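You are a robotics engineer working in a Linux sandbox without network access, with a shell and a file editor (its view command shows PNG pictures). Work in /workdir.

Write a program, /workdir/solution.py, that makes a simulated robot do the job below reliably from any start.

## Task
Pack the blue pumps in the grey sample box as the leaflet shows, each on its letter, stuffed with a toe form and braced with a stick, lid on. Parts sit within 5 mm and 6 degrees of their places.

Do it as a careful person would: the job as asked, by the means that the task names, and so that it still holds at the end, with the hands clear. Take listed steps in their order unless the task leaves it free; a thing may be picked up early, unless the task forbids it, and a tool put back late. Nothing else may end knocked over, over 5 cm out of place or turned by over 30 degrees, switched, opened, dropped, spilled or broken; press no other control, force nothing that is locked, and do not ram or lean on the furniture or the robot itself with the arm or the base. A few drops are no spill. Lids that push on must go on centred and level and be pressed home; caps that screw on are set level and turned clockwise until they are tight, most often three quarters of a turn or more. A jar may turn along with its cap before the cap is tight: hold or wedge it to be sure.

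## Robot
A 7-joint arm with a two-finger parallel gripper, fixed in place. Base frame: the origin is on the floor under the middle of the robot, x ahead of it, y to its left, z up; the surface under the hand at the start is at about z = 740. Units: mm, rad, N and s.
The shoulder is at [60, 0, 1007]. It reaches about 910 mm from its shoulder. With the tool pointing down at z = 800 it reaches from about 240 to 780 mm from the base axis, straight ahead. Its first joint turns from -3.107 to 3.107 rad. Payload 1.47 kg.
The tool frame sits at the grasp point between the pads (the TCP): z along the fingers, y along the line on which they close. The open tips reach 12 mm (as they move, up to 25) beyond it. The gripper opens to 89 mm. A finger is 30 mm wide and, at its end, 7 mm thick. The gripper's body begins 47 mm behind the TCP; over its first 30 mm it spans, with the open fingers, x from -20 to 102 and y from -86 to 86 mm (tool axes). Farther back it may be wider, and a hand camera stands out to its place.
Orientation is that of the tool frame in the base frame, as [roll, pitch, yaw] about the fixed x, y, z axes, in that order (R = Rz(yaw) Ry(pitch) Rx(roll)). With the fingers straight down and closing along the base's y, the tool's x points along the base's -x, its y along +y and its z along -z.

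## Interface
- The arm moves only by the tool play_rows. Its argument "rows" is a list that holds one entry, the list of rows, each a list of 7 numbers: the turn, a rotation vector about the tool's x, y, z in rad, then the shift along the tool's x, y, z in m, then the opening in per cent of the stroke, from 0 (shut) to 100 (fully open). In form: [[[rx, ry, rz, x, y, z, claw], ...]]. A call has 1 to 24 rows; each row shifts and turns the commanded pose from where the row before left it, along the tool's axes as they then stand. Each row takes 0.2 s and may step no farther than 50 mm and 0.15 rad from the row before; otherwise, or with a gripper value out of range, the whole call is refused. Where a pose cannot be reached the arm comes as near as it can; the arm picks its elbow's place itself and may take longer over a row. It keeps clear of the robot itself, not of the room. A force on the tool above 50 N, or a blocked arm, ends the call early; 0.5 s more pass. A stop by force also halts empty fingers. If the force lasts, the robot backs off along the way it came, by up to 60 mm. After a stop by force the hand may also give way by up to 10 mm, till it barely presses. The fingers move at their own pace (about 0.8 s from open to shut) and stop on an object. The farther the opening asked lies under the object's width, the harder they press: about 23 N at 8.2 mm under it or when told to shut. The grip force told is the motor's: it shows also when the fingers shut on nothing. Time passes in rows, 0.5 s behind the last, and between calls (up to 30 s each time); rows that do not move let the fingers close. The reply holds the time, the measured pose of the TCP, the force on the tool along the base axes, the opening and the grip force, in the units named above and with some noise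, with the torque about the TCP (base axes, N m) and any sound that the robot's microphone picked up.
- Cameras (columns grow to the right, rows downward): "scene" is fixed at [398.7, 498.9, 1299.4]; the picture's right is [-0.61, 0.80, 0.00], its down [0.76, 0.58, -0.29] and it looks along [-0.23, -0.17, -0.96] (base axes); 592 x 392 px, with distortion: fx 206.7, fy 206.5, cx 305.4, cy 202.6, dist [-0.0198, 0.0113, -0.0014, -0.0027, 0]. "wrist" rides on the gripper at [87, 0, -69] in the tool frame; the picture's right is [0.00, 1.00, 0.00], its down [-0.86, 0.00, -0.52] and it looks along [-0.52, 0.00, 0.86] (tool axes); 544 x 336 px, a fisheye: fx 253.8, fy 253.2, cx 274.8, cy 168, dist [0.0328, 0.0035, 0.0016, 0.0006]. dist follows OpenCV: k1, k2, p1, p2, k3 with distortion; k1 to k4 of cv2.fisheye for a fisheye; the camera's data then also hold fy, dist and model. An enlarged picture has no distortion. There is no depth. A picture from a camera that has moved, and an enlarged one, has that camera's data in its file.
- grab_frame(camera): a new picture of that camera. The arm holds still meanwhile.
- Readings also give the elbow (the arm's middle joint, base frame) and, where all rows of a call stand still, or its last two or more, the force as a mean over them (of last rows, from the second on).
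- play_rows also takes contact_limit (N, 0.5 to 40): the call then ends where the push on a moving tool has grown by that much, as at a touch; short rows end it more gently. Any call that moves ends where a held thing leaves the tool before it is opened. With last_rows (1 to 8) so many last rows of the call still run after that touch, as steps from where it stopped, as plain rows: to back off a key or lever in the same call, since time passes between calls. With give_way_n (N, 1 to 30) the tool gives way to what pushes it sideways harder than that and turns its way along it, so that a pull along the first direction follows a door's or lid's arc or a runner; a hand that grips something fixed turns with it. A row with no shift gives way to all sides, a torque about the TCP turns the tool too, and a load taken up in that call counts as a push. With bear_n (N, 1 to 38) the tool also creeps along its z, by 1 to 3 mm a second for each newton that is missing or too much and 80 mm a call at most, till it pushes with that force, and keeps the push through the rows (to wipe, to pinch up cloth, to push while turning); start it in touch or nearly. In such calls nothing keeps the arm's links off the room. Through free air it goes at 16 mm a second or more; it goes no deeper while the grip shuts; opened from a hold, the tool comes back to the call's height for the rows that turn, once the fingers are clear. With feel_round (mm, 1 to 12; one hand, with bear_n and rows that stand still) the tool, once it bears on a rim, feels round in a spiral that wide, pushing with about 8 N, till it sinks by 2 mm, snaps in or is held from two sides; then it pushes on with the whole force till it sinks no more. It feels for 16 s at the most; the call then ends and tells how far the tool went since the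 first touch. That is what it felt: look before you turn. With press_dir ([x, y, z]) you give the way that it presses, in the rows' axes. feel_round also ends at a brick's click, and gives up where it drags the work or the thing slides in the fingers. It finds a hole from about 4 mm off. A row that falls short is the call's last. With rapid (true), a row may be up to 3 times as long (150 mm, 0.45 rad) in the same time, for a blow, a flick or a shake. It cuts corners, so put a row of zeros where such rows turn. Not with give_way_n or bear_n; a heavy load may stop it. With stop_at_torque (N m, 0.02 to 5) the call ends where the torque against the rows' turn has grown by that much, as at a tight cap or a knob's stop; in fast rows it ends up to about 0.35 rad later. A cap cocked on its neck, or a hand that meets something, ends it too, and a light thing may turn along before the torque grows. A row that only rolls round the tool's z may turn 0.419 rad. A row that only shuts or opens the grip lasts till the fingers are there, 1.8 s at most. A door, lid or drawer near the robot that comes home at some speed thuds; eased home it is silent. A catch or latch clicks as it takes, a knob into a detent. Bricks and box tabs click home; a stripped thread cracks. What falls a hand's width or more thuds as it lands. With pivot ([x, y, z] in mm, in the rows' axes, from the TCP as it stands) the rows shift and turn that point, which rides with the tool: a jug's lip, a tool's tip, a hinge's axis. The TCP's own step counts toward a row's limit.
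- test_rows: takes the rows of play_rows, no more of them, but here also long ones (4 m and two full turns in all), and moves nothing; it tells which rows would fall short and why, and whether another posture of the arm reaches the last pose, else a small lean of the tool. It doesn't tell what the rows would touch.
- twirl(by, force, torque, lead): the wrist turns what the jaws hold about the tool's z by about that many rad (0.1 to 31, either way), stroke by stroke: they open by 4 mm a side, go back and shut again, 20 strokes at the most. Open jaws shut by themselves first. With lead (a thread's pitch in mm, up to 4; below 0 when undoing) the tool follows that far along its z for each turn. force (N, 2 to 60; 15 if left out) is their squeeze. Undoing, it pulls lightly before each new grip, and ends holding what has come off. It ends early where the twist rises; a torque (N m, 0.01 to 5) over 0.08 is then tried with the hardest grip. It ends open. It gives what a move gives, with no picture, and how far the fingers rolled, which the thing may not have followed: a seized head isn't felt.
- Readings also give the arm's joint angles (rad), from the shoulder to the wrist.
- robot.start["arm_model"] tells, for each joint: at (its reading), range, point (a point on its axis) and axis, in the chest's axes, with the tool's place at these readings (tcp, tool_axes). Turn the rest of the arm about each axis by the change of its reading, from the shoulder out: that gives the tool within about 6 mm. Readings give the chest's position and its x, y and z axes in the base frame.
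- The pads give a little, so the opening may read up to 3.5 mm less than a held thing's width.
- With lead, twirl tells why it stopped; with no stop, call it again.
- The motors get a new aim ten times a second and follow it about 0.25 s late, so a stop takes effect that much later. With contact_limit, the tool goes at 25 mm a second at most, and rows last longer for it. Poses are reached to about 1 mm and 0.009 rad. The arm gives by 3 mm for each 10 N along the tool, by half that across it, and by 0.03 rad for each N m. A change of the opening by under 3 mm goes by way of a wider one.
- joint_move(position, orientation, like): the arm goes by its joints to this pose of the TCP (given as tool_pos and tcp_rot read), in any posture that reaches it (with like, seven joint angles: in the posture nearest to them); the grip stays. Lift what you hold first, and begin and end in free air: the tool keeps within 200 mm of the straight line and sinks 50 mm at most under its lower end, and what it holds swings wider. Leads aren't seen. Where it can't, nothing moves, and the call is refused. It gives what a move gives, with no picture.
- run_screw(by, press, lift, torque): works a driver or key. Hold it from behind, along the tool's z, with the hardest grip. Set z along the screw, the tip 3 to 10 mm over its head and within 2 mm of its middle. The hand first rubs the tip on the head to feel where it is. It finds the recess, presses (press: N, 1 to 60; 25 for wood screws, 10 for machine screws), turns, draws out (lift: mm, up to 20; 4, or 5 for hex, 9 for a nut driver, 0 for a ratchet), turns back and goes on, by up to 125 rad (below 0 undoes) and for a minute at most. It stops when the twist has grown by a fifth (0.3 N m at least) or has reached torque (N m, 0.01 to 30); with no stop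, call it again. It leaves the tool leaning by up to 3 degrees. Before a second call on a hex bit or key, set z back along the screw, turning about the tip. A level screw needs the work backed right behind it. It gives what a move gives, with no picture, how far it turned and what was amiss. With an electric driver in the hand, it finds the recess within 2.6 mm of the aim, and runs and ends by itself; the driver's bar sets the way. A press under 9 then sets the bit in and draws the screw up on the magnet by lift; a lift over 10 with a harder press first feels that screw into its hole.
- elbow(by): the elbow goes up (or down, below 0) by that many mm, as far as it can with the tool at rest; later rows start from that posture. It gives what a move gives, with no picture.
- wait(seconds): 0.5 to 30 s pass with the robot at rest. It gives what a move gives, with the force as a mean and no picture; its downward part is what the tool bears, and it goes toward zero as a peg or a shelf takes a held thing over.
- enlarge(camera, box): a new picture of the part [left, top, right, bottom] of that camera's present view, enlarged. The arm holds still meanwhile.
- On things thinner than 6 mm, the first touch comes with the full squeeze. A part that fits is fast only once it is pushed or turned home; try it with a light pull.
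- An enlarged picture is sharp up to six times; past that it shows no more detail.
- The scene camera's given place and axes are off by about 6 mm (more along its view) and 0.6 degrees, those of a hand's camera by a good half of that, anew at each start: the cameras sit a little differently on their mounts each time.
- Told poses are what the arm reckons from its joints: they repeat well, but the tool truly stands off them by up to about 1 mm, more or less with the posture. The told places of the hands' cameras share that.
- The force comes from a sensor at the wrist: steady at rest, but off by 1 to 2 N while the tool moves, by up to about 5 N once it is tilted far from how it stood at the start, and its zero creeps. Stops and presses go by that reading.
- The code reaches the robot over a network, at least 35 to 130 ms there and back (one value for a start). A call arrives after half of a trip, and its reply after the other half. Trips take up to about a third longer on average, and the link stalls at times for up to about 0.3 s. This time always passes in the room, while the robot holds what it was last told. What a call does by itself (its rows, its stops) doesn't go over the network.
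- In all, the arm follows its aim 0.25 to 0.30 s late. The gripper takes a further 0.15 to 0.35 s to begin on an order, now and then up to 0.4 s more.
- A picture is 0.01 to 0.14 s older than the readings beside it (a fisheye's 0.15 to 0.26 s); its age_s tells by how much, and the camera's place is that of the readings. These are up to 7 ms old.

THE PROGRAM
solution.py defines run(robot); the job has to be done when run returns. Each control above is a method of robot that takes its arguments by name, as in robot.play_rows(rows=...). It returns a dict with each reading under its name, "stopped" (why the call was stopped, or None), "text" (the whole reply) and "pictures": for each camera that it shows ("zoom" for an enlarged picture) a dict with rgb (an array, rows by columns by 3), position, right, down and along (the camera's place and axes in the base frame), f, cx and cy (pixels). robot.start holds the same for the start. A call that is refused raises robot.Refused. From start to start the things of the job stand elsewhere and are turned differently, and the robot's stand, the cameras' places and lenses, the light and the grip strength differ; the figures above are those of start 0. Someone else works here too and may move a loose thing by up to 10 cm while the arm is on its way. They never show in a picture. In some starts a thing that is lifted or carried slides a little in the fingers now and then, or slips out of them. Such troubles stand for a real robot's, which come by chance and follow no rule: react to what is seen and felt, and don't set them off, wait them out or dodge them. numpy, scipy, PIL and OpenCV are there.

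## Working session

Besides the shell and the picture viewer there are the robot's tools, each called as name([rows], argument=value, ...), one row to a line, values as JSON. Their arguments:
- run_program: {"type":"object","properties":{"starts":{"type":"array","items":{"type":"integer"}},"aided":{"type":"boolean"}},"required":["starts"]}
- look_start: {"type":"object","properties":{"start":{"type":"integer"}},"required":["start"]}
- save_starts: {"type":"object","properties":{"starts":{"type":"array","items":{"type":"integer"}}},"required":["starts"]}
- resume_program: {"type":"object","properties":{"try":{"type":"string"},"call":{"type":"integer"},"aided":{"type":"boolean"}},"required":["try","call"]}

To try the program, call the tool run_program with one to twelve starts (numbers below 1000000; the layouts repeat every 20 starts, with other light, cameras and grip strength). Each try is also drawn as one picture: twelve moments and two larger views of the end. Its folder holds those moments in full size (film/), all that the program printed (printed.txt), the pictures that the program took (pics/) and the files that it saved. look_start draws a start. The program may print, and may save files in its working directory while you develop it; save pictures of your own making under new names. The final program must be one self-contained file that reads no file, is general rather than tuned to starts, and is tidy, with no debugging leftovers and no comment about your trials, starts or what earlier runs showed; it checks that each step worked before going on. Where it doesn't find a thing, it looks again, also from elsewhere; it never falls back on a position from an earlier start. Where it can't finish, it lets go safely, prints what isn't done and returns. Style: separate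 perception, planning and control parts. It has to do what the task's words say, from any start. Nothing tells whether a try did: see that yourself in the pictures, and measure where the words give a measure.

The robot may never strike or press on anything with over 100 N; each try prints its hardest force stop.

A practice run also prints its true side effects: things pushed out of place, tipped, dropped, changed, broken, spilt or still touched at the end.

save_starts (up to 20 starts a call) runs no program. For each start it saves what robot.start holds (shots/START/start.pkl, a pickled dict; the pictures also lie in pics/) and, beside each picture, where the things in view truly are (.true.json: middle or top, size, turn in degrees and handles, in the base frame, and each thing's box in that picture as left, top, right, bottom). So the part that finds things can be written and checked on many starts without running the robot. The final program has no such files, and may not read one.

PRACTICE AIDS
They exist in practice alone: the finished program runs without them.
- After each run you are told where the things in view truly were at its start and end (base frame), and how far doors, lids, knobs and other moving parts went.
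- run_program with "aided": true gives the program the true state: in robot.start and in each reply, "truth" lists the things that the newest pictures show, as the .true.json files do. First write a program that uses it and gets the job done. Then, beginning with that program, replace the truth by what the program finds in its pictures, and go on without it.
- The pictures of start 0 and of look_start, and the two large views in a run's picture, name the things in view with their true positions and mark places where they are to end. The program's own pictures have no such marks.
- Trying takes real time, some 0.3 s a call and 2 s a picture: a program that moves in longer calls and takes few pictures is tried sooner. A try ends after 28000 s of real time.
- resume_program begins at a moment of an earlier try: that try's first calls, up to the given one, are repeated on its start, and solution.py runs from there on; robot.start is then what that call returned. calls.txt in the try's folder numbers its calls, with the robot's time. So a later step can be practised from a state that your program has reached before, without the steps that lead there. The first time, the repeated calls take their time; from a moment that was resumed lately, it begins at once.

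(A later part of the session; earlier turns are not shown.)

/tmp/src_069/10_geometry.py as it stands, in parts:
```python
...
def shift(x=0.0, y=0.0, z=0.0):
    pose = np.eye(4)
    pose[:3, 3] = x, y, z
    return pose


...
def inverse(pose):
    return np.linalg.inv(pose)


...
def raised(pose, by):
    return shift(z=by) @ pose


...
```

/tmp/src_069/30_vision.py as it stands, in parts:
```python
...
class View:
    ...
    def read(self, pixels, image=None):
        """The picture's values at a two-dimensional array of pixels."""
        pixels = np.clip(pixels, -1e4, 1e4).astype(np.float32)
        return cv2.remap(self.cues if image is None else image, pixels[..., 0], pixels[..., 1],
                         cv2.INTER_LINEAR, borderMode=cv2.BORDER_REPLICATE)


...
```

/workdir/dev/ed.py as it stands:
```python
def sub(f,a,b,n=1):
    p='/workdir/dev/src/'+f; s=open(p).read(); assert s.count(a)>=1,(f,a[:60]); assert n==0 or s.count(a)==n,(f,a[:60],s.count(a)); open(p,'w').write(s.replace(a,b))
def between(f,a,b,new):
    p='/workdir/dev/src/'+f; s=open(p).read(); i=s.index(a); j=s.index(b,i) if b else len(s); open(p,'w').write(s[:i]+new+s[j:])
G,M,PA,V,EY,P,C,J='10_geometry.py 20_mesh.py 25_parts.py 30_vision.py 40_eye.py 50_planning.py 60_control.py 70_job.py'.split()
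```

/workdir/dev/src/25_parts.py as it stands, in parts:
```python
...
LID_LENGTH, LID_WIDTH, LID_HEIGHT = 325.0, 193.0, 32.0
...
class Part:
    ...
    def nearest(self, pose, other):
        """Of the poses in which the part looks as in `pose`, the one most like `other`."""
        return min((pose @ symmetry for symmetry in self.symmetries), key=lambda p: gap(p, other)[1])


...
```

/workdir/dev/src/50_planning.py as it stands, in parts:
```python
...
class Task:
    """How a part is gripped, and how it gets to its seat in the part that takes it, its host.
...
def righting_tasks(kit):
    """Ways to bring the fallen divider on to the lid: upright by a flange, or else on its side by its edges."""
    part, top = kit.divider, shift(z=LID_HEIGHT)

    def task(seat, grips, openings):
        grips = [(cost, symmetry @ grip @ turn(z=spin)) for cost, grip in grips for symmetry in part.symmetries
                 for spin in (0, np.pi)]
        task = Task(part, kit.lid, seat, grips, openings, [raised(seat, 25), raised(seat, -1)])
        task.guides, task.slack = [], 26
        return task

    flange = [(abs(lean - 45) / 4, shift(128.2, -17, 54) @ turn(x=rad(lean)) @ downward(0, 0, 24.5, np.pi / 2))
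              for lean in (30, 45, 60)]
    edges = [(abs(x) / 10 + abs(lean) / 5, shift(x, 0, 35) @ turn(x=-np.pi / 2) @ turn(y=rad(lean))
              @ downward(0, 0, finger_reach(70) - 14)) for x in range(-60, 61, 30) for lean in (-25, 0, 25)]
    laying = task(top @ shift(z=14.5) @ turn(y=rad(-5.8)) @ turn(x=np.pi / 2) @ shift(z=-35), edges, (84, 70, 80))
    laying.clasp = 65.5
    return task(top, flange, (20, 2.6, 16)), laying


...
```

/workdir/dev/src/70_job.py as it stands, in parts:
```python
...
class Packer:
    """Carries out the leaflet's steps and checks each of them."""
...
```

```bash
cd /workdir; cat dev/src/25_parts.py; cat dev/res.py dev/log.py dev/r.py dev/b.sh dev/s.sh; cat /tmp/H.py /tmp/R.py
```

```text
TABLE = 740.0
SHOULDER = np.array([60.0, 0.0, 1007.0])
MIRROR = np.diag([1.0, -1.0, 1.0, 1.0])
HALF_TURN = turn(z=np.pi)

# The box's frame: origin under its middle, x toward the pockets, y toward the left pump.
BOX_LENGTH, BOX_WIDTH, BOX_HEIGHT, CARD = 316.0, 184.0, 94.0, 2.0
BAY_MIDDLE, BAY_END, SHOE_LANE = -23.0, 110.0, 45.5
POCKET_X, POCKET_Y, POCKET_TOP, POCKET_FLOOR = 133.0, 42.0, 61.0, 51.0
LID_LENGTH, LID_WIDTH, LID_HEIGHT = 325.0, 193.0, 32.0


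def box_pieces():
    length, width = BOX_LENGTH - 2 * CARD, BOX_WIDTH - 2 * CARD
    pieces = sheet([centred(BOX_LENGTH, BOX_WIDTH, 0), centred(BOX_LENGTH, BOX_WIDTH, BOX_HEIGHT),
                    centred(length, width, BOX_HEIGHT), centred(length, width, CARD)],
                   ["charcoal", "rim", "lining"], closed=True)
    pieces += fan(centred(length, width, CARD), "floor")
    pieces += sheet([[(BAY_END, y, z) for y in (-width / 2, 0, width / 2)]
                     for z in (CARD, POCKET_TOP)], "lining")
    stations = np.array([0, 4, 12, 24, 36, 55, 75, 95, 115, 130, 145, 160, 175, 190, 210, 241.0])
    left = [2.5, 13.2, 21.1, 24.7, 26.1, 23, 20.6, 18.9, 17.1, 23.4, 27.5, 30.4, 29.4, 26.1, 16.9, 1]
    right = [3, 13.3, 21.5, 25.1, 26.4, 23.5, 20.8, 21.2, 23.5, 31.7, 37.4, 40.7, 39.5, 35.2, 23.2, 1.6]
    sole = sheet([np.c_[stations - 120.5, edge, np.full(len(stations), CARD + 0.1)]
                  for edge in (left, np.negative(right))], "print")
    pieces += moved(sole, shift(BAY_MIDDLE, SHOE_LANE))
    pieces += moved(sole, shift(BAY_MIDDLE, -SHOE_LANE) @ HALF_TURN @ MIRROR)
    for side in (1, -1):
        mouth, floor = (centred(36, 58, z, POCKET_X, side * POCKET_Y) for z in (POCKET_TOP, POCKET_FLOOR))
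        top = rectangle(BAY_END, length / 2, *sorted((0, side * width / 2)), POCKET_TOP)
        pieces += sheet([top, mouth, floor], ["floor", "lining"], closed=True) + fan(floor, "floor")
    return pieces


def box_solids():
    x, y = BOX_LENGTH / 2, BOX_WIDTH / 2
    return [(-x, x, y - CARD, y, 0, BOX_HEIGHT), (-x, x, -y, CARD - y, 0, BOX_HEIGHT),
            (x - CARD, x, -y, y, 0, BOX_HEIGHT), (-x, CARD - x, -y, y, 0, BOX_HEIGHT),
            (BAY_END, x, -y, y, 0, POCKET_TOP), (-x, x, -y, y, 0, CARD)]


# The box as it looks with the lid's shadow in it.
SHADED_BOX = Shape(tube([centred(BOX_LENGTH, BOX_WIDTH, z) for z in (0, BOX_HEIGHT)], "slate", "hand"))

DIVIDER_SOLIDS = [(-129.5, 129.5, -1.3, 1.3, 0, 70), (126.9, 129.5, -27.7, -1.3, 0, 70),
                  (-129.5, -126.9, 1.3, 27.7, 0, 70)]

# The left pump, toe toward +x.  Sole: x, left edge, right edge, height.
SOLE = np.array([
    (-116, 7.5, 7.3, 42), (-111, 18.2, 17.9, 41.7), (-100, 23.3, 24, 42.1), (-85, 27, 25.1, 41.8),
    (-70, 24.7, 24.9, 40.6), (-55, 22.4, 21.7, 37.8), (-42, 20.8, 21.3, 33.5), (-26, 19.4, 21.6, 27.2),
    (-10, 17.6, 22.6, 20.3), (4, 19.4, 29, 15.7), (20, 27.5, 36.1, 10.8), (36, 30.8, 41.1, 7.1),
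    (55, 28.2, 40.5, 5.5), (74, 25.1, 33.8, 5.1)])
# Heel cup from the back to the front: its foot, its bulge and its rim.
CUP = np.array([
    [(-121.2, 0, 39.1), (-124.8, 0, 59.9), (-117.6, 0, 82)],
    [(-116, 16, 39.6), (-118.8, 17.5, 61), (-113.8, 16, 81.6)],
    [(-102.8, 25.4, 39.8), (-104.8, 27.2, 57), (-104.1, 25, 78.9)],
    [(-84.9, 28.6, 42), (-85.4, 30.2, 55.1), (-85.9, 29.7, 70)],
    [(-64.3, 25.7, 36.4), (-64.7, 27.4, 47.2), (-65.1, 26.8, 56.6)],
    [(-45.5, 23.4, 32.2), (-46.4, 23.6, 37.2), (-46.3, 23.5, 36.7)]])
# Arches of the vamp: x at the sole and on top, left and right edge, lowest and highest z, fullness.
VAMP = [(7.1, 49.9, 23.3, 32.6, 13, 37.8, 0.84), (32.1, 56.8, 30.5, 39.8, 2.6, 36.3, 0.69),
        (46.7, 65.5, 31.3, 41.4, 1.1, 32.9, 0.85), (69.9, 75.9, 27, 35.7, 0.8, 29, 0.86),
        (87.3, 90.5, 18.8, 25.4, 0.6, 23.2, 0.89), (106.9, 110.3, 8.4, 11.4, 0.8, 15.5, 0.85),
        (121.5, 121.9, 0.9, 1.4, 3.5, 10.6, 0.79)]
PUMP_SOLIDS = [(-121, -45, -26, 26, 0, 41), (-124, -104, -26, 26, 41, 82), (-104, -55, 23.5, 29.5, 41, 72),
               (-104, -55, -29.5, -23.5, 41, 72), (-45, 10, -24, 21, 8, 30), (10, 80, -40, 30, 0, 36),
               (80, 122, -18, 14, 0, 23)]


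def arch(count, fullness):
    """Sideways and upward shares of the points of a rounded arch, and their angles."""
    angle = np.linspace(0, np.pi, count)
    return (np.sign(np.cos(angle)) * np.abs(np.cos(angle)) ** fullness,
            np.sin(angle).clip(0) ** fullness, angle)


def ring(count):
    angle = np.linspace(0, 2 * np.pi, count, endpoint=False)
    return np.cos(angle), np.sin(angle)


def pump_pieces():
    x, left, right, height = SOLE.T
    left, right = np.c_[x, left, height], np.c_[x, -right, height]
    pieces = sheet([left - 4.5 * UP, left, right, right - 4.5 * UP, left - 4.5 * UP], "black")
    foot, bulge, rim = np.concatenate([CUP[:0:-1] * (1, -1, 1), CUP]).transpose(1, 0, 2)
    wall = 2.5 * unit(np.c_[np.maximum(rim[:, 0], -92) - rim[:, 0], -rim[:, 1], np.zeros(len(rim))])
    pieces += sheet([foot, bulge, rim - 2 * UP, rim, rim + wall, bulge + wall, foot + wall + 4 * UP],
                    ["black"] * 2 + ["blue"] * 4)
    arches = []
    for x_low, x_high, left, right, low, high, fullness in VAMP:
        across, up, angle = arch(13, fullness)
        flare = 0 if arches else 7.7 * np.sin(2 * angle)
        arches.append(np.c_[x_low + (x_high - x_low) * up,
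                            (left - right + (left + right) * across) / 2 + flare, low + (high - low) * up])
    lining = [a + 2 * unit(((0, a[:, 1].mean(), a[:, 2].min()) - a) * (0, 1, 0.8)) for a in arches[:4]]
    pieces += sheet([*lining[::-1], *arches], ["black"] * 3 + ["blue"] * 7) + fan(lining[3], "black")
    cos, sin = ring(16)
    pieces += fan(np.c_[10.9 + 12.1 * cos, -4.1 + 12.1 * sin, 14.2 - 3.6 * cos], "white")
    cos, sin = ring(8)
    return pieces + tube([np.c_[x + r * cos, r * sin, np.full(8, z)] for x, r, z in
                          ((-93, 11.4, 0), (-93, 13.4, 18), (-95.7, 19.1, 37))], "blue")


FORM_SOLIDS = [(-30, -10, -9, 9, 12, 30), (-11, 12, -24, 24, 0, 24), (12, 22, -21, 21, 0, 19), (22, 31, -15, 15, 0, 11)]


def form_pieces():
    """The toe form, nose toward +x, with the fork at its back."""
    across, up, _ = arch(11, 0.9)
    sections = zip(np.linspace(-11.2, 31.5, 5), (24.3, 24.2, 21.5, 17, 10.1), (25, 23.7, 19.7, 14.9, 9.2))
    rings = [np.c_[np.full(11, x), w * across, h * up] for x, w, h in sections]
    pieces = tube(rings[::-1], "pulp", "shade") + block(-30, -11.2, -5, 5, 12.5, 16, "shade", "lining")
    for side in (1, -1):
        pieces += block(-30, -10, *sorted((side * 5, side * 9)), 12.5, 30.5, "shade", "pulp")
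    return pieces


STICK_LENGTH = 150.0


def stick_pieces(length=STICK_LENGTH):
    cos, sin = ring(12)
    return tube([np.c_[np.full(12, x), 3.5 * cos, 3.5 * sin] for x in (-length / 2, length / 2)], "cane")


def sachet_pieces():
    """The sachet's body, and the band on its top."""
    def outline(inset, z):
        x, y = 25 - inset, 15 - inset
        half = np.array([(x, y - 3, z), (x - 3, y, z), (3 - x, y, z), (-x, y - 3, z)])
        return np.concatenate([half, half * (-1, -1, 1)])

    rings = [outline(2.5, 0), outline(0, 4), outline(0, 13), outline(2.5, 16)]
    band = [[(x, y, z) for y, z in ((-14.6, 13.7), (-12.5, 16.1), (12.5, 16.1), (14.6, 13.7))] for x in (-7, 7)]
    return tube(rings, "white"), sheet(band, "band")


REST_SOLIDS = [(-85.5, 85.5, -38, 38, 0, 3.6), (45, 55, -38, 38, 3.6, 15), (-55, -45, -38, 38, 3.6, 15)]
NOTCHES = [shift(0, y, 19) for y in (22, -22)]

# The work place's frame: origin on the table's front edge, in its middle, x toward the wall.
TABLE_DEPTH, TABLE_SIDE = 498.5, 466.0
SHELF = (349.2, TABLE_DEPTH, -225, 225, 69, 80)
LEAFLET = shift(351.5, 0, 80) @ turn(y=np.arctan2(145, 287))


def station_pieces():
    def slab(y0, y1, colour):
        return fan(rectangle(0, TABLE_DEPTH, y0, y1, 0), colour)

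    return (slab(-TABLE_SIDE, TABLE_SIDE, "table") + slab(TABLE_SIDE, 560, "steel")
            + slab(-560, -TABLE_SIDE, "green") + block(*SHELF, "wood")
            + fan(rectangle(-90, 0, -TABLE_SIDE, TABLE_SIDE, 0), "ground")
            + moved(fan([(0, -210, 0), (0, 210, 0), (0, 210, 321), (0, -210, 321)], "paper"), LEAFLET))


def blocks(solids, colour, top=None):
    return [piece for solid in solids for piece in block(*solid, colour, top)]


class Solids:
    """Blocks, each as the pose of its middle and its half sizes."""

    def __init__(self, frames, halves):
        self.frames, self.halves = frames, halves

    @classmethod
    def within(cls, bounds):
        """From bounds that are given as x0, x1, y0, y1, z0, z1."""
        bounds = np.reshape(bounds, (-1, 3, 2)).astype(float)
        return cls(np.array([shift(*middle) for middle in bounds.mean(axis=2)]),
                   (bounds[..., 1] - bounds[..., 0]) / 2)

    def at(self, pose):
        return Solids(pose @ self.frames, self.halves)

    def __add__(self, other):
        return Solids(np.concatenate([self.frames, other.frames]), np.concatenate([self.halves, other.halves]))

    def lowest(self):
        return np.min(self.frames[:, 2, 3] - np.sum(np.abs(self.frames[:, 2, :3]) * self.halves, axis=1))

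    def clearance(self, body, poses):
        """The least gap, by separating axes, to another set of blocks that is taken through poses."""
        moving = (np.asarray(poses)[:, None] @ body.frames).reshape(-1, 4, 4)
        sizes = np.tile(body.halves, (len(poses), 1))
        offsets = np.einsum("fij,mfi->mfj", self.frames[:, :3, :3], moving[:, None, :3, 3] - self.frames[:, :3, 3])
        rough = np.max(np.abs(offsets) - self.halves, axis=2) - np.linalg.norm(sizes, axis=1)[:, None]
        m, f = np.nonzero(rough < 40)
        t, a, b = offsets[m, f], self.halves[f], sizes[m]
        r = self.frames[f, :3, :3].transpose(0, 2, 1) @ moving[m, :3, :3]
        s = np.abs(r)
        one, two = [1, 2, 0], [2, 0, 1]
        crossed = (np.abs(t[:, two, None] * r[:, one] - t[:, one, None] * r[:, two])
                   - a[:, one, None] * s[:, two] - a[:, two, None] * s[:, one]
                   - b[:, None, one] * s[:, :, two] - b[:, None, two] * s[:, :, one])
        crossed = np.where(s < 0.995, crossed / np.sqrt(1 - np.minimum(s, 0.995) ** 2), -np.inf)
        gaps = np.c_[np.abs(t) - a - np.einsum("nij,nj->ni", s, b),
                     np.abs(np.einsum("ni,nij->nj", t, r)) - b - np.einsum("ni,nij->nj", a, s),
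                     crossed.reshape(-1, 9)]
        return gaps.max(axis=1).min(initial=40.0)


SAG = 32.0


class Part:
    """A thing of the job: what it looks like, the room that it takes, and where it is.

    `sag` is how much lower it may come to hang if it slides in the fingers.  `stances` are the
    (shape, solids) that it may have as it lies now.  `tumbles` are rough ways in which a long part
    may land, as roll and pitch in degrees and the height of its middle.
    """

    def __init__(self, name, pieces, bounds=None, twofold=False, resting=np.eye(4)):
        self.name, self.shape, self.twofold, self.resting = name, Shape(pieces), twofold, resting
        self.solids = Solids.within(np.c_[self.shape.low, self.shape.high] if bounds is None else bounds)
        self.symmetries = [np.eye(4), HALF_TURN] if twofold else [np.eye(4)]
        self.pose = self.host = self.twin = None
        self.legible, self.sag, self.fallen = np.ones(6), SAG, False
        self.stances, self.tumbles = [(self.shape, self.solids)], []

    def fall(self):
        """Supposes that it has dropped on the table from where it was."""
        self.host, self.fallen = None, True
        self.pose = shift(*self.pose[:2, 3], TABLE) @ turn(z=heading(self.pose)) @ self.resting

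    def nearest(self, pose, other):
        """Of the poses in which the part looks as in `pose`, the one most like `other`."""
        return min((pose @ symmetry for symmetry in self.symmetries), key=lambda p: gap(p, other)[1])


class Block(Part):
    """A small thing with print on its top, which may come to lie on any face when it falls."""

    def __init__(self, name, body, marks=()):
        super().__init__(name, [*body, *marks], twofold=True)
        # Its distance is hard to see, and it only ever slides along the fingers.
        self.legible = np.array([0.03, 1, 1, 1, 0.4, 1])
        self.upright, self.tipped = self.stances[0], []
        size = self.shape.high - self.shape.low
        for rotation in np.eye(4), turn(x=np.pi / 2), turn(x=np.pi / 2) @ turn(z=np.pi / 2):
            height = np.abs(rotation[2, :3]) @ size
            shape = Shape(moved(body, shift(z=height / 2) @ rotation @ shift(*-self.shape.middle)))
            self.tipped.append((shape, Solids.within(np.c_[shape.low, shape.high])))

    def fall(self):
        super().fall()
        self.stances = self.tipped

    def lies_flat(self):
        return self.shape is self.tipped[0][0]

    def keep(self, stance):
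        """Takes this stance for certain."""
        self.shape, self.solids = stance
        self.stances = [stance]


class Kit:
    """All the things of the job.

    `load` is the one in the hand, `hold` its pose there, and `first_hold` that pose as it was gripped.
    """

    def __init__(self):
        x0, x1, y0, y1, z0, z1 = SHELF
        self.station = Part("table", station_pieces(), [
            (0, TABLE_DEPTH, -TABLE_SIDE, TABLE_SIDE, -40, 0), (TABLE_DEPTH - 3, 600, -900, 900, 0, 900),
            (x0 - 3, x1, y0 - 3, y1 + 3, z0 - 3, z1 + 3),
            (-160, TABLE_DEPTH, TABLE_SIDE + 10, 900, -40, 5), (-160, TABLE_DEPTH, -900, -TABLE_SIDE - 10, -40, 5)])
        self.station.solids += Solids.within([-6, 200, -216, 216, 0, 327]).at(LEAFLET)
        self.box = Part("box", box_pieces(), box_solids())
        self.divider = Part("divider", blocks(DIVIDER_SOLIDS, "kraft", "cut"), DIVIDER_SOLIDS, True)
        mirrored = [(x0, x1, -y1, -y0, z0, z1) for x0, x1, y0, y1, z0, z1 in PUMP_SOLIDS]
        self.pumps = [Part("left pump", pump_pieces(), PUMP_SOLIDS),
                      Part("right pump", moved(pump_pieces(), MIRROR), mirrored)]
        self.forms = [Part("toe form", form_pieces(), FORM_SOLIDS) for _ in range(2)]
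        self.rest = Part("stick rest", blocks(REST_SOLIDS, "wood"), REST_SOLIDS, True)
        self.sticks = [Part("stick", stick_pieces(), twofold=True, resting=shift(z=3.5)) for _ in range(2)]
        self.carton = Block("carton", block(-25.6, 25.6, -14.7, 14.7, 0.2, 23.8, "red"))
        self.sachet = Block("sachet", *sachet_pieces())
        self.lid = Part("lid", block(-LID_LENGTH / 2, LID_LENGTH / 2, -LID_WIDTH / 2, LID_WIDTH / 2,
                                     0, LID_HEIGHT, "charcoal", "slate"), twofold=True)
        # Of the lid in the hand, the camera sees only one end, which does not tell how it points.
        self.lid.legible = np.array([0.1, 1, 0.15, 0.03, 0.005, 0.3])
        # A stick is held off its middle, so it may swing round until it hangs straight down.
        self.sticks[0].sag = self.sticks[1].sag = 0.75 * STICK_LENGTH
        self.divider.tumbles = [(0, 0, 37), (0, 0, 67), (0, 14, 68), (90, 0, 15), (90, 0, 47), (90, 25, 60),
                                (90, -25, 60), (90, 0, 95)]
        for pump in self.pumps:
            pump.tumbles = [(0, 0, 43), (0, 15, 70), (0, -15, 70), (0, 0, 105), (70, 0, 38), (-70, 0, 38)]
        for one, other in (self.pumps, self.forms, self.sticks):
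            one.twin, other.twin = other, one
        self.parts = [self.station, self.box, self.lid, self.divider, *self.pumps, self.rest,
                      *self.sticks, self.carton, self.sachet, *self.forms]
        self.load = self.hold = self.first_hold = None

    def take(self, part, hold):
        self.load, self.hold, self.first_hold, part.host = part, hold, hold, None

    def put(self, host, pose):
        self.move(self.load, pose)
        self.load.host, self.load = host, None

    def riders(self, part):
        """The parts that were packed into this one."""
        packed = [other for other in self.parts if other.host is part]
        return packed + [inner for other in packed for inner in self.riders(other)]

    def braced(self, part):
        """Whether a stick is in the way of taking a part out."""
        return any(stick.host in (part, part.host) for stick in self.sticks if stick is not part)

    def known(self, *but):
        """The parts whose place is known, but for some and what is packed into those."""
        left_out = [*but, *(rider for part in but if part for rider in self.riders(part))]
        return [part for part in self.parts if part.pose is not None and part not in left_out]

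    def loose(self, *but):
        """The parts that lie on the table, but for some."""
        return [part for part in self.known(self.station, self.load, *but) if not part.host]

    def move(self, part, pose):
        for rider in self.riders(part):
            rider.pose = pose @ inverse(part.pose) @ rider.pose
        part.pose = pose


FULL_OPENING = 88.9


def finger_reach(opening):
    """How far the finger tips reach past the tool's origin."""
    return np.sqrt(55.0 ** 2 - (opening / 2 - 9) ** 2) - 30.0


def hand_bounds(opening):
    """Blocks that hold the fingers, the gripper and last its camera, in the tool's frame."""
    tip, inner = finger_reach(opening), opening / 2
    finger = [(-15.5, 15.5, inner, inner + 7, tip - 39, tip)]
    for half, thickness, low, high in ((7.5, 14, 11, 41), (12, 19, 41, 46), (14, 26, 46, 52),
                                       (16, 33, 52, 59), (19, 44, 59, 64), (19, 52, 64, tip + 77)):
        finger.append((-half, half, inner, min(inner + thickness, 86), tip - high, tip - low))
    mirrored = [(x0, x1, -y1, -y0, z0, z1) for x0, x1, y0, y1, z0, z1 in finger]
    return finger + mirrored + [(-20, 40, -52, 52, -77, -47), (-40, 40, -60, 60, -150, -77),
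                                (-48, 48, -48, 48, -300, -150), (40, 104, -22, 22, -110, -52)]


def fingertip_pieces():
    """The ends of the fully open fingers, which serve to find how the camera sits."""
    x, z = np.array([(-15.5, -26.8), (-15.5, 10.5), (-13.7, 12.2), (13.7, 12.2), (15.5, 10.5), (15.5, -26.8)]).T
    finger = tube([np.c_[x, np.full(6, y), z] for y in (44.9, 51.6)], "hand")
    finger += block(-7.4, 7.4, 51.6, 58.6, -34, 1.3, "hand")
    return finger + moved(finger, MIRROR)


# resume support: RES=(run name, call)
def _survey(s):
    import glob
    D=pickle.load(open(glob.glob(f'/workdir/runs/{RES[0]}*/data.pkl')[0],'rb')); e=[e for e in D if e['n']<=RES[1]][-1]; k=s.kit; LG.D[:]=D[:7]; LG.n=RES[1]
    for p,T,h in zip(k.parts,e['poses'],e['hosts']): p.pose=T; p.host=None if h is None else k.parts[h]
    if e['load'] is not None: k.take(k.parts[e['load']],e['hold'])
    s.eye.mount=e['mount']; s.eye.tone=e['tone']; s.arm.claw=0. if k.load else 100*s.arm.opening/88.9
    if len(RES)>2: RES[2](s)
Packer.survey=_survey
_co=Packer.put_in; SEEN=set()
def _pi(s,t):
    if t.hold is None: t.hold=s.kit.hold if s.kit.load is t.part else inverse(t.grips[0][1])
    if SEEN or not t.part.host or t.part is s.kit.lid: SEEN.add(1); _co(s,t)
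Packer.put_in=_pi
_run2=run
def run(robot):
    robot.start=dict(robot.wait(seconds=.5)); robot.start['arm_model']=pickle.load(open('/workdir/shots/19/start.pkl','rb'))['arm_model']; _run2(robot)

_rv=Packer.review
def rv(s,t):
    SEEN.add(1); _rv(s,t)
    if globals().get('STOP_AFTER_REVIEW'): raise SystemError('stop')
Packer.review=rv
# ---- dev logging (monkeypatch)
exec(open('/workdir/dev/aid.py').read())
import pickle,traceback,time as _t
class LG: f=None; P=None; T=None; D=[]; depth=0; n=0
def log(*a):
    LG.f.write(f"[{LG.P.arm.reply['time']:.0f}|{LG.n}] "+' '.join(map(str,a))+'\n'); LG.f.flush()
def terr(part,pose=None):
    pose=part.pose if pose is None else pose
    c=[q for q in LG.T.parts if q.name==part.name and q.pose is not None]
    if not c or pose is None: return '-'
    q=min(c,key=lambda q:gap(q.pose,pose)[0]); e=min((inverse(q.pose@s)@pose for s in part.symmetries),key=lambda e:abs(heading(e)))
    return f"({e[0,3]:.1f},{e[1,3]:.1f},{e[2,3]:.1f},{np.degrees(heading(e)):.1f}|t{np.degrees(tilt(pose)):.0f}/{q.truth.get('tilt')})"
_note=Arm._note
NAMES={'divider':'box divider','left pump':'left blue pump','right pump':'right blue pump','toe form':'pulp toe form','stick':'shoe stick','carton':'heel tip carton','sachet':'drying sachet','lid':'sample box lid'}
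LG.rel=None; LG.W={}
def watch(arm,T):
    k=LG.P.kit; held=None
    if k.load:
        c=carry(arm.pose@k.hold,k.load.shape.middle); C=[t for t in T if t['name']==NAMES[k.load.name]]
        if C:
            held=min(C,key=lambda t:np.linalg.norm(c-t['centre'])); rel=carry(inverse(arm.pose),held['centre'])
            if LG.rel is not None and np.linalg.norm(rel-LG.rel)>2.5: log('  SLIDE',k.load.name,rel-LG.rel,'at',carry(inverse(k.station.pose),held['centre']).round(),'tilt',held.get('tilt'))
            LG.rel=rel
    else: LG.rel=None
    for t in T:
        if t is held or sum(u['name']==t['name'] for u in T)>1 or t['name'] in('pulp toe form','shoe stick'): LG.W.pop(t['name'],0); continue
        o=LG.W.get(t['name']); c=np.array(t['centre'],float); LG.W[t['name']]=c
        if o is not None and np.linalg.norm(c-o)>8: log('  MOVED',t['name'],c-o,'tilt',t.get('tilt'))
def note(s,r):
    _note(s,r); LG.n+=1
    if LG.P and 'truth' in r: watch(s,r['truth'])
    if s.stopped and LG.P: log('  STOP',s.stopped[11:58],'F',s.force,'w',s.opening)
def picture(s):
    r=LG.r=s.robot.grab_frame(camera='wrist'); LG.n+=1
    if 'truth' in r:
        for p in LG.T.parts[1:]:
            if sum(t['name']==getattr(p,'truth',{}).get('name') for t in r['truth'])==2: p.pose=None
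        take_truth(LG.T,r['truth'])
    return r['pictures']['wrist']
Arm._note=note; Arm.picture=picture
_fo=Arm.follow
def fo(s,poses,step=48.0,**o):
    r=_fo(s,poses,step,**o); d,a=gap(s.pose,poses[-1])
    if r and (d>2.5 or a>.02) and 'bear_n' not in o: log(f'  short {d:.1f} {a:.3f} q',np.degrees(s.joints).round().astype(int))
    return r
Arm.follow=fo
_so=Arm.set_opening
def so(s,o):
    _so(s,o)
    if o<=0 or o==27: log('  shut',s.opening,s.reply['grip_force'])
Arm.set_opening=so
_look=Packer.look
def look(s):
    v=_look(s); k=s.kit
    LG.D.append(dict(pic=LG.r['pictures']['wrist'],tool=s.arm.pose.copy(),opening=s.arm.opening,truth=LG.r.get('truth'),n=LG.n,poses=[p.pose for p in k.parts],hosts=[k.parts.index(p.host) if p.host else None for p in k.parts],load=k.parts.index(k.load) if k.load else None,hold=k.hold,mount=s.eye.mount,tone=s.eye.tone))
    return v
Packer.look=look
_fit=fit
def fit(views,guess,others):
    g=_fit(views,guess,others); LG.G.append(g); return g
LG.G=[]
def wrap_eye(name):
    f=getattr(Eye,name)
    def g(s,*a,**k):
        LG.G=[]; h=s.kit.hold; x=''; r=f(s,*a,**k); p=s.kit.load if name=='refit_load' else s.kit.lid if name=='find_lid_on_box' else a[0]
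        b=max(LG.G,key=lambda g:g.merit)
        if name=='refit_load': x=f'dh {(s.kit.hold[:3,3]-h[:3,3])} {np.degrees(rotation_vector(s.kit.hold@inverse(h)))}'
        if name=='still_there': x='fit'+terr(p,b.pose)
        if name=='locate' and len(p.stances)>1: x=str((p.shape.high-p.shape.low).round())
        if len(LG.D)>6 or not r: log(f'  #{len(LG.D)-1}',name[:5],p.name,'OK' if r else 'FAIL',f'm{b.merit:.2f} n{b.seen:.0f} c{b.colour:.2f}',terr(p),x)
        return r
    setattr(Eye,name,g)
for n_ in ('find_tumbled','find_near','locate','track','refit_load','still_there','find_lid_on_box'): wrap_eye(n_)
def wrap_job(name,after=None):
    f=getattr(Packer,name)
    def g(s,*a,**k):
        t=a[0] if a and isinstance(a[0],Task) else None
        if not after: log(name.upper(),t.part.name if t else a[0].name if a and isinstance(a[0],Part) else '')
        try: return f(s,*a,**k)
        finally:
            if after: log(name.upper(),after(s,t))
    setattr(Packer,name,g)
def true_misfit(s,t):
    def tr(p):
        c=[q for q in LG.T.parts if q.name==p.name and q.pose is not None]
        return min(c,key=lambda q:gap(q.pose,p.pose)[0]).pose if c else p.pose
    seat=tr(t.host)@t.seat; e=inverse(seat)@t.part.nearest(tr(t.part),seat); m=inverse(t.host.pose@t.seat)@t.part.nearest(t.part.pose,t.host.pose@t.seat)
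    return f'{t.part.name} est {m[:3,3]} {np.degrees(heading(m)):.1f} true {e[:3,3]} {np.degrees(heading(e)):.1f}'
for n_ in ('roll_over','stand_up','set_upright','drag','fetch','deliver','press_lid','move_box','nudge_lid','tow_home','take_back','review','give_up','put_back'): wrap_job(n_)
wrap_job('seated',true_misfit)
wrap_job('survey',lambda s,t:' '.join(p.name[:7]+terr(p).split('|')[0] for p in s.kit.parts[1:]))
_init=Packer.__init__
def init(s,r): _init(s,r); LG.P=s
Packer.__init__=init
_run=run
def run(robot):
    global print
    LG.f=open('log.txt','w'); LG.T=Kit(); LG.D=[]; LG.n=-1; LG.P=None
    print=lambda *a: log('PRINT',' '.join(map(str,a))[:90])
    try: _run(robot)
    except Exception: log('CRASH',traceback.format_exc()[-900:])
    finally:
        log('END cpu',round(_t.process_time())); pickle.dump(LG.D,open('data.pkl','wb'))
_uw=Packer.unwind
def uw(s,g):
    q=np.degrees(s.arm.joints).round().astype(int); r=_uw(s,g)
    if r: log('UNWIND',q,'->',np.degrees(s.arm.joints).round().astype(int))
    return r
Packer.unwind=uw
_tv=Packer.travel
def tv(s,g):
    _tv(s,g)
    if abs(s.arm.joints[2])>.6: log('  q',np.degrees(s.arm.joints).round().astype(int),'r',round(to_polar(g)[1]))
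Packer.travel=tv
_ut=Packer.untangle
def ut(s):
    q=np.degrees(s.arm.joints).round().astype(int)
    try: _ut(s)
    finally: log('UNTANGLE',q,'->',np.degrees(s.arm.joints).round().astype(int))
Packer.untangle=ut
"replay helpers for logged runs"
exec(open('/workdir/dev/off.py').read()); exec(open('/workdir/dev/aid.py').read())
def rload(name): return pickle.load(open(glob.glob(f'/workdir/runs/{name}*/data.pkl')[0],'rb'))
def state(e):
    k=Kit()
    for p,T,h in zip(k.parts,e['poses'],e['hosts']): p.pose=T; p.host=None if h is None else k.parts[h]
    if e['load'] is not None: k.take(k.parts[e['load']],e['hold'])
    E=Eye(k); E.mount=e['mount']; E.tone=e['tone']
    return k,E,E.view(e['pic'],e['tool'],e['opening'])
def tr(e,name): return [t for t in e['truth'] if t['name']==name]
#!/bin/bash
cd /workdir; cat dev/src/*.py "$@" > solution.py; python3 -c "import solution" && wc -l solution.py
#!/bin/bash
# summary of a batch: dev/s.sh 023
for d in /workdir/runs/$1_*; do echo "== $(basename $d)"; grep -E "PRINT|FAIL|CRASH|Error|NUDGE|UNWIND|PUT_BACK|MOVE_BOX|TAKE_BACK|GIVE" $d/log.txt | sed -E 's/Once more: //; s/PRINT //; s/: the force on the tool.*/ force/; s/; the comm.*//; s/  +/ /g' | cut -c1-${2:-100} | head -${3:-12}; done
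OFF={'left pump':(5,3),'right pump':(5,-3)}
_dl=Packer.deliver; DONE=set()
def dl(s,t):
    if t in DONE or t.part.name not in OFF: return _dl(s,t)
    DONE.add(t); o=OFF[t.part.name]; keep=t.lead_in
    t.lead_in=keep[:-1]+[shift(*o)@keep[-1]]
    try: _dl(s,t)
    finally: t.lead_in=keep
Packer.deliver=dl
_pi2=Packer.put_in
def pi2(s,t):
    if t.part.name=='toe form': raise SystemError('stop')
    _pi2(s,t)
Packer.put_in=pi2
ATTEMPTS=3
RES=('062_start191',133)
```

```bash
cd /workdir; python3 - <<'E'
exec(open('dev/ed.py').read())
sub(P,'''    part, top = kit.divider, shift(z=LID_HEIGHT)
''','''    part, lid = kit.divider, kit.lid
    top = inverse(lid.pose) @ raised(lid.nearest(lid.pose, kit.station.pose), LID_HEIGHT)
''')
sub(P,"task = Task(part, kit.lid, seat, grips, openings, [raised(seat, 25), raised(seat, -1)])","task = Task(part, lid, seat, grips, openings, [raised(seat, 25), raised(seat, -1)])")
E
awk -F'[][|]' '$3>18 && $3<45' runs/066_start209/log.txt | cut -c1-170; echo; awk -F'[][|]' '$3>18 && $3<45' runs/070_start217/log.txt | cut -c1-170; sed -n 20,45p runs/070_start217/calls.txt | cut -c1-120
```

```text
[44|19]   q [-50  10  68 114 -10  63 -69] r 487
[44|20] SURVEY box(-0.8,-0.2,0.0,-0.2 lid(-1.7,0.3,0.0,0.4 divider(0.3,0.8,0.0,0.1 left pu(-1.2,-0.2,-0.5,0.2 right p(-0.4,-1.1,-0.5,0.2 stick r(1.2,0.6,0.0,0.2 stick(1.5
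[44|20] FETCH divider
[54|25]   #6 locat divider OK m0.71 n294 c0.81 (0.4,0.9,0.0,0.0|t0/0) 
[57|27]   #7 still divider OK m0.58 n278 c0.63 (0.4,0.9,0.0,0.0|t0/0) fit(0.4,0.4,0.0,0.1|t0/0)
[61|29]   shut 2.5
[68|31] DELIVER divider
[68|32]   #8 refit divider OK m0.78 n171 c0.68 (0.4,-0.1,0.6,-0.2|t0/0) dh [-0.7 -0.3 -0.5] [ 0.  -0.2  0.1]
[76|34]   SLIDE divider [-26.3   1.5 109.5] at [230.  60.  62.] tilt 90
[76|34]   STOP row 24: the held thing left the tool; the comma F [ 0.1 -0.2  0. ] w 0.0
[76|34] PRINT Once more: stopped in row 24: the held thing left the tool; the commanded pose is now the 
[77|36]   #9 track divider FAIL m0.22 n266 c0.39 (25.3,-7.1,110.1,-21.2|t0/90) 
[77|36] SEATED divider est [  9.    0.3 135.1] -0.0 true [-18.   -2.3  25. ] 21.0
[81|39]   q [-26   5  41 115  -3  61 106] r 486
[88|43]   q [-35   6  51 115  -5  61 -73] r 486
[88|44]   #11 locat box OK m0.39 n286 c0.49 (-0.6,-0.1,0.0,-0.2|t0/0) 
[88|44]   #11 track box OK m0.49 n590 c0.55 (-0.4,-0.1,0.0,-0.2|t0/0) 

[52|21]   #6 locat divider OK m0.70 n184 c0.64 (0.0,0.6,0.0,0.1|t0/0) 
[55|23]   #7 still divider OK m0.71 n247 c0.64 (0.0,0.6,0.0,0.1|t0/0) fit(-0.2,0.7,0.0,-0.1|t0/0)
[60|25]   shut 2.3 24.8
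[66|27] DELIVER divider
[66|28]   #8 refit divider OK m0.72 n135 c0.62 (0.5,0.0,0.0,0.0|t1/0) dh [0.2 0.4 0.1] [-0.4 -0.2 -0.1]
[74|30]   SLIDE divider [-24.5  12.9 110.2] at [215.  40.  62.] tilt 90
[74|30]   STOP row 24: the held thing left the tool; the comma F [-0.2 -0.5  0.1] w 0.0
[74|30] PRINT Once more: stopped in row 24: the held thing left the tool; the commanded pose is now the 
[75|32]   #9 track divider FAIL m0.21 n221 c0.43 (27.6,2.4,110.9,-20.4|t0/90) 
[75|32] SEATED divider est [  9.2  -0.4 135.9] 0.1 true [-16.8 -12.1  25. ] 20.0
[86|38]   q [ 15   5  36 114  -3  61 -86] r 488
[86|39]   #11 locat box OK m0.49 n265 c0.63 (-0.9,-0.1,0.0,-0.4|t0/0) 
[86|39]   #11 track box OK m0.55 n609 c0.59 (-1.0,-0.2,0.0,-0.4|t0/0) 
[93|42]   #12 find_ divider FAIL m0.18 n300 c0.36 (27.5,2.4,110.9,-20.4|t0/90) 
20 52.5 s play_rows
21 52.6 s grab_frame
22 55.4 s play_rows
23 55.5 s grab_frame
24 57.8 s play_rows
25 59.5 s play_rows
26 60.9 s play_rows
27 65.6 s play_rows
28 65.7 s grab_frame
29 68.1 s play_rows
30 73.7 s play_rows
31 75.1 s play_rows
32 75.2 s grab_frame
33 76.9 s play_rows
34 77.9 s play_rows
35 78.0 s grab_frame
36 83.9 s play_rows
37 84.8 s elbow
38 85.8 s play_rows
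39 85.9 s grab_frame
40 92.4 s play_rows
41 93.4 s play_rows
42 93.5 s grab_frame
43 97.6 s play_rows
44 98.6 s play_rows
45 98.7 s grab_frame
```

```bash
cd /workdir; cat > /tmp/H.py <<'E'
SEEN.add(1)
_pi2=Packer.put_in
def pi2(s,t):
    if t.part.name=='left pump': raise SystemError('stop')
    _pi2(s,t)
Packer.put_in=pi2
E
echo "RES=('070_start217',32)" > /tmp/R.py; dev/b.sh dev/log.py dev/res.py /tmp/H.py /tmp/R.py
```

```text
2573 solution.py
```

resume_program(try="070_start217", call=32, aided=true)

```text
start 217: the program ran to its end; ended at 372 s after 146 calls; force stops 0; side effects: none; picture: runs/071_start217/film.png
truly, at the start (base frame, mm): sample box middle [373.0, 374.0, 787.0], turned -41.0 degrees; sample box lid middle [105.0, 599.0, 756.0], turned 47.0 degrees; box divider middle [275.0, 239.0, 775.0], turned -45.0 degrees; left blue pump middle [569.0, 106.0, 781.0], turned -135.0 degrees; pulp toe form middle [559.0, 252.0, 755.0], turned -148.0 degrees; shoe stick middle [684.0, 254.0, 759.0], turned -133.0 degrees; right blue pump middle [473.0, 50.0, 781.0], turned -134.0 degrees; pulp toe form middle [634.0, 197.0, 755.0], turned -118.0 degrees; shoe stick middle [713.0, 284.0, 759.0], turned -133.0 degrees; drying sachet middle [703.0, 125.0, 748.0], turned -53.0 degrees; heel tip carton middle [280.0, 738.0, 752.0], turned -107.0 degrees
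truly, at the end (base frame, mm): sample box middle [373.0, 375.0, 787.0], turned -41.0 degrees; sample box lid middle [105.0, 599.0, 756.0], turned 47.0 degrees; box divider middle [355.0, 390.0, 777.0], turned -41.0 degrees; left blue pump middle [569.0, 106.0, 781.0], turned -135.0 degrees; pulp toe form middle [559.0, 252.0, 755.0], turned -148.0 degrees; right blue pump middle [473.0, 50.0, 781.0], turned -134.0 degrees; heel tip carton middle [280.0, 738.0, 752.0], turned -107.0 degrees; leaflet middle [510.0, 510.0, 963.0], turned -45.0 degrees; stick rest middle [698.0, 269.0, 750.0], turned -43.0 degrees
truly, parts that move: pink shoebox right inner wall turns from 90 (shut) to 0 (open) degrees: 0 at the start, 0 to 0 on the way, 0 at the end
```

```bash
cd /workdir; d=$(ls -d runs/071*); echo $d; cut -c1-170 $d/log.txt | head -90
```

```text
runs/071_start217
[76|33]   #7 track divider FAIL m0.23 n231 c0.48 (27.6,2.4,110.9,-20.4|t0/90) 
[76|33] SEATED divider est [  9.2  -0.4 135.9] 0.1 true [-16.8 -12.1  25. ] 20.0
[88|40]   q [ 15   5  36 114  -3  62 -86] r 488
[88|41]   #9 locat box OK m0.48 n268 c0.62 (-1.0,-0.3,0.0,-0.4|t0/0) 
[88|41]   #9 track box OK m0.55 n623 c0.60 (-1.0,-0.2,0.0,-0.4|t0/0) 
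[96|44]   #10 find_ divider FAIL m0.17 n391 c0.20 (27.4,2.3,110.9,-20.3|t0/90) 
[104|50]   #12 find_ divider OK m0.46 n326 c0.39 (3.8,34.2,33.4,-0.6|t91/90) 
[104|50] PRINT Once more: the divider is not in the box.
[104|50] STAND_UP divider
[104|50] ROLL_OVER divider
[104|50] FETCH divider
[114|54]   #13 locat divider OK m0.44 n174 c0.49 (3.5,34.1,33.4,-0.8|t91/90) 
[117|56]   #14 still divider OK m0.41 n145 c0.39 (3.5,34.1,33.4,-0.8|t91/90) fit(2.1,34.3,33.4,-1.2|t91/90)
[127|60] DELIVER divider
[127|61]   #15 refit divider OK m0.74 n68 c0.44 (3.0,35.3,36.7,-0.4|t91/89) dh [-0.8  0.6 -3.4] [-0.5  3.6 -0.6]
[138|65]   #16 refit divider OK m0.84 n66 c0.43 (2.7,34.1,34.4,0.0|t89/88) dh [0.1 0.2 0.2] [-0.3 -0.1  0.1]
[142|67]   #17 refit divider OK m0.83 n66 c0.49 (3.3,34.3,34.6,-0.1|t90/88) dh [-0.  0.  0.] [-0.1  0.  -0. ]
[145|68]   STOP row 14: the force on the tool changed by as muc F [ 0.  -0.5  0.4] w 69.5
[147|69]   SLIDE divider [-0.1  0.   3. ] at [196. 350.  47.] tilt 90
[158|77]   #19 find_ divider OK m0.80 n313 c0.27 (-0.3,34.1,36.1,0.3|t90/90) 
[158|77] ROLL_OVER divider
[158|77] FETCH divider
[169|81]   #20 locat divider OK m0.45 n289 c0.24 (-0.0,34.6,36.1,-0.0|t90/90) 
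[174|83]   #21 still divider FAIL m0.30 n276 c0.26 (-0.0,34.6,36.1,-0.0|t90/90) fit(3.5,36.2,36.1,-1.1|t90/90)
[174|83] PRINT Once more: the divider is not under the hand.
[186|90]   #23 find_ divider OK m0.75 n254 c0.24 (-1.8,34.9,36.4,0.5|t88/90) 
[186|90] ROLL_OVER divider
[186|90] FETCH divider
[195|93]   #24 locat divider OK m0.36 n278 c0.19 (0.6,31.8,36.4,-2.4|t88/90) 
[203|97]   shut 2.3 24.5
[208|99] DELIVER divider
[208|100]   #26 refit divider OK m0.56 n228 c0.52 (0.7,32.8,16.6,0.9|t75/90) dh [14.8  1.2  7.2] [-0.6 13.4 -0.7]
[208|100] PRINT Once more: the divider does not sit well in the fingers.
[210|101] PUT_BACK 
[223|106]   SLIDE divider [3.1 1.5 3.3] at [194. 343.  47.] tilt 90
[238|114]   #28 find_ divider OK m0.78 n315 c0.28 (0.4,34.5,36.2,-0.8|t91/90) 
[238|114] ROLL_OVER divider
[238|114] FETCH divider
[249|118]   #29 locat divider OK m0.33 n285 c0.21 (-0.1,35.3,36.2,-0.6|t91/90) 
[253|120]   #30 still divider FAIL m0.33 n252 c0.24 (-0.1,35.3,36.2,-0.6|t91/90) fit(0.9,39.2,36.2,-1.2|t91/90)
[253|120] PRINT Once more: the divider is not under the hand.
[266|127]   #32 find_ divider OK m0.79 n249 c0.28 (0.4,34.6,36.3,-0.6|t90/90) 
[266|127] PRINT Once more: the divider does not stand.
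[266|127] STAND_UP divider
[266|127] ROLL_OVER divider
[266|127] FETCH divider
[275|130]   #33 locat divider OK m0.38 n282 c0.22 (0.4,34.7,36.3,-0.8|t90/90) 
[284|134]   shut 2.3 24.5
[289|136] DELIVER divider
[289|137]   #35 refit divider OK m0.47 n214 c0.48 (-0.1,36.4,34.6,-0.1|t90/90) dh [ 1.3 -0.1  1.3] [0.2 0.7 0.1]
[300|141]   #36 refit divider OK m0.89 n218 c0.72 (-0.7,0.0,-1.5,-0.3|t1/1) dh [-0.3  0.   0.6] [ 0.  -0.4  0.1]
[303|143]   #37 refit divider OK m0.90 n218 c0.71 (-0.3,-0.2,-2.2,0.2|t0/1) dh [ 0.1 -0.1 -0. ] [ 0.1 -0.   0. ]
[323|153]   #39 find_ divider OK m0.82 n433 c0.66 (0.6,-0.0,0.5,-0.5|t0/0) 
[323|153] FETCH divider
[331|157]   #40 locat divider OK m0.85 n250 c0.68 (0.3,0.1,0.5,-0.5|t0/0) 
[333|159]   #41 still divider OK m0.83 n175 c0.63 (0.3,0.1,0.5,-0.5|t0/0) fit(0.4,0.2,0.5,-0.4|t0/0)
[337|161]   shut 2.3 24.3
[342|163] DELIVER divider
[342|164]   #42 refit divider OK m0.84 n134 c0.63 (-0.9,-0.6,0.1,0.5|t0/0) dh [-0.2  0.1  0.5] [-0.1  0.1  0.1]
[350|166]   SLIDE divider [ 1.4 -0.1  6.8] at [229.  14. 164.] tilt 4
[350|166]   short 2.6 0.008 q [ 95   7 -51 115   7  61  82]
[352|168]   q [ 94   9 -51 117   8  57  81] r 488
[352|169]   #43 locat box OK m0.68 n250 c0.86 (-0.4,-1.0,0.0,-0.4|t0/0) 
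[352|169]   #43 refit divider OK m0.79 n146 c0.51 (2.9,-0.1,1.0,0.4|t4/4) dh [4.5 0.  5. ] [0.2 4.3 0. ]
[352|169]   #43 track box OK m0.69 n246 c0.89 (-0.5,-1.0,0.0,-0.4|t0/0) 
[356|171]   #44 refit divider OK m0.78 n142 c0.63 (0.1,-1.2,1.1,-0.5|t0/1) dh [-0.   0.1  0.6] [-0.1  0.  -0.1]
[356|171]   #44 track box OK m0.73 n243 c0.84 (-0.6,-0.8,0.0,-0.4|t0/0) 
[366|173]   STOP row 21: the force on the tool changed by as muc F [-0.3 -0.9  0.7] w 2.3
[372|177]   #45 track divider OK m0.82 n182 c0.47 (0.2,-0.1,0.3,-0.0|t0/0) 
[372|177] SEATED divider est [0.4 0.1 0.3] 0.4 true [-0.4 -0.5  0. ] 0.0
[372|177] CRASH Traceback (most recent call last):
  File "solution.py", line 2523, in run
    try: _run(robot)
         ~~~~^^^^^^^
  File "solution.py", line 2417, in run
    packer.pack()
    ~~~~~~~~~~~^^
  File "solution.py", line 2404, in pack
    self.insist(self.put_in, task)
    ~~~~~~~~~~~^^^^^^^^^^^^^^^^^^^
  File "solution.py", line 2370, in insist
    return step(task)
  File "solution.py", line 2570, in pi2
    if t.part.name=='left pump': raise SystemError('stop')
                                 ^^^^^^^^^^^^^^^^^^^^^^^^^
SystemError: stop

[372|177] END cpu 40
```

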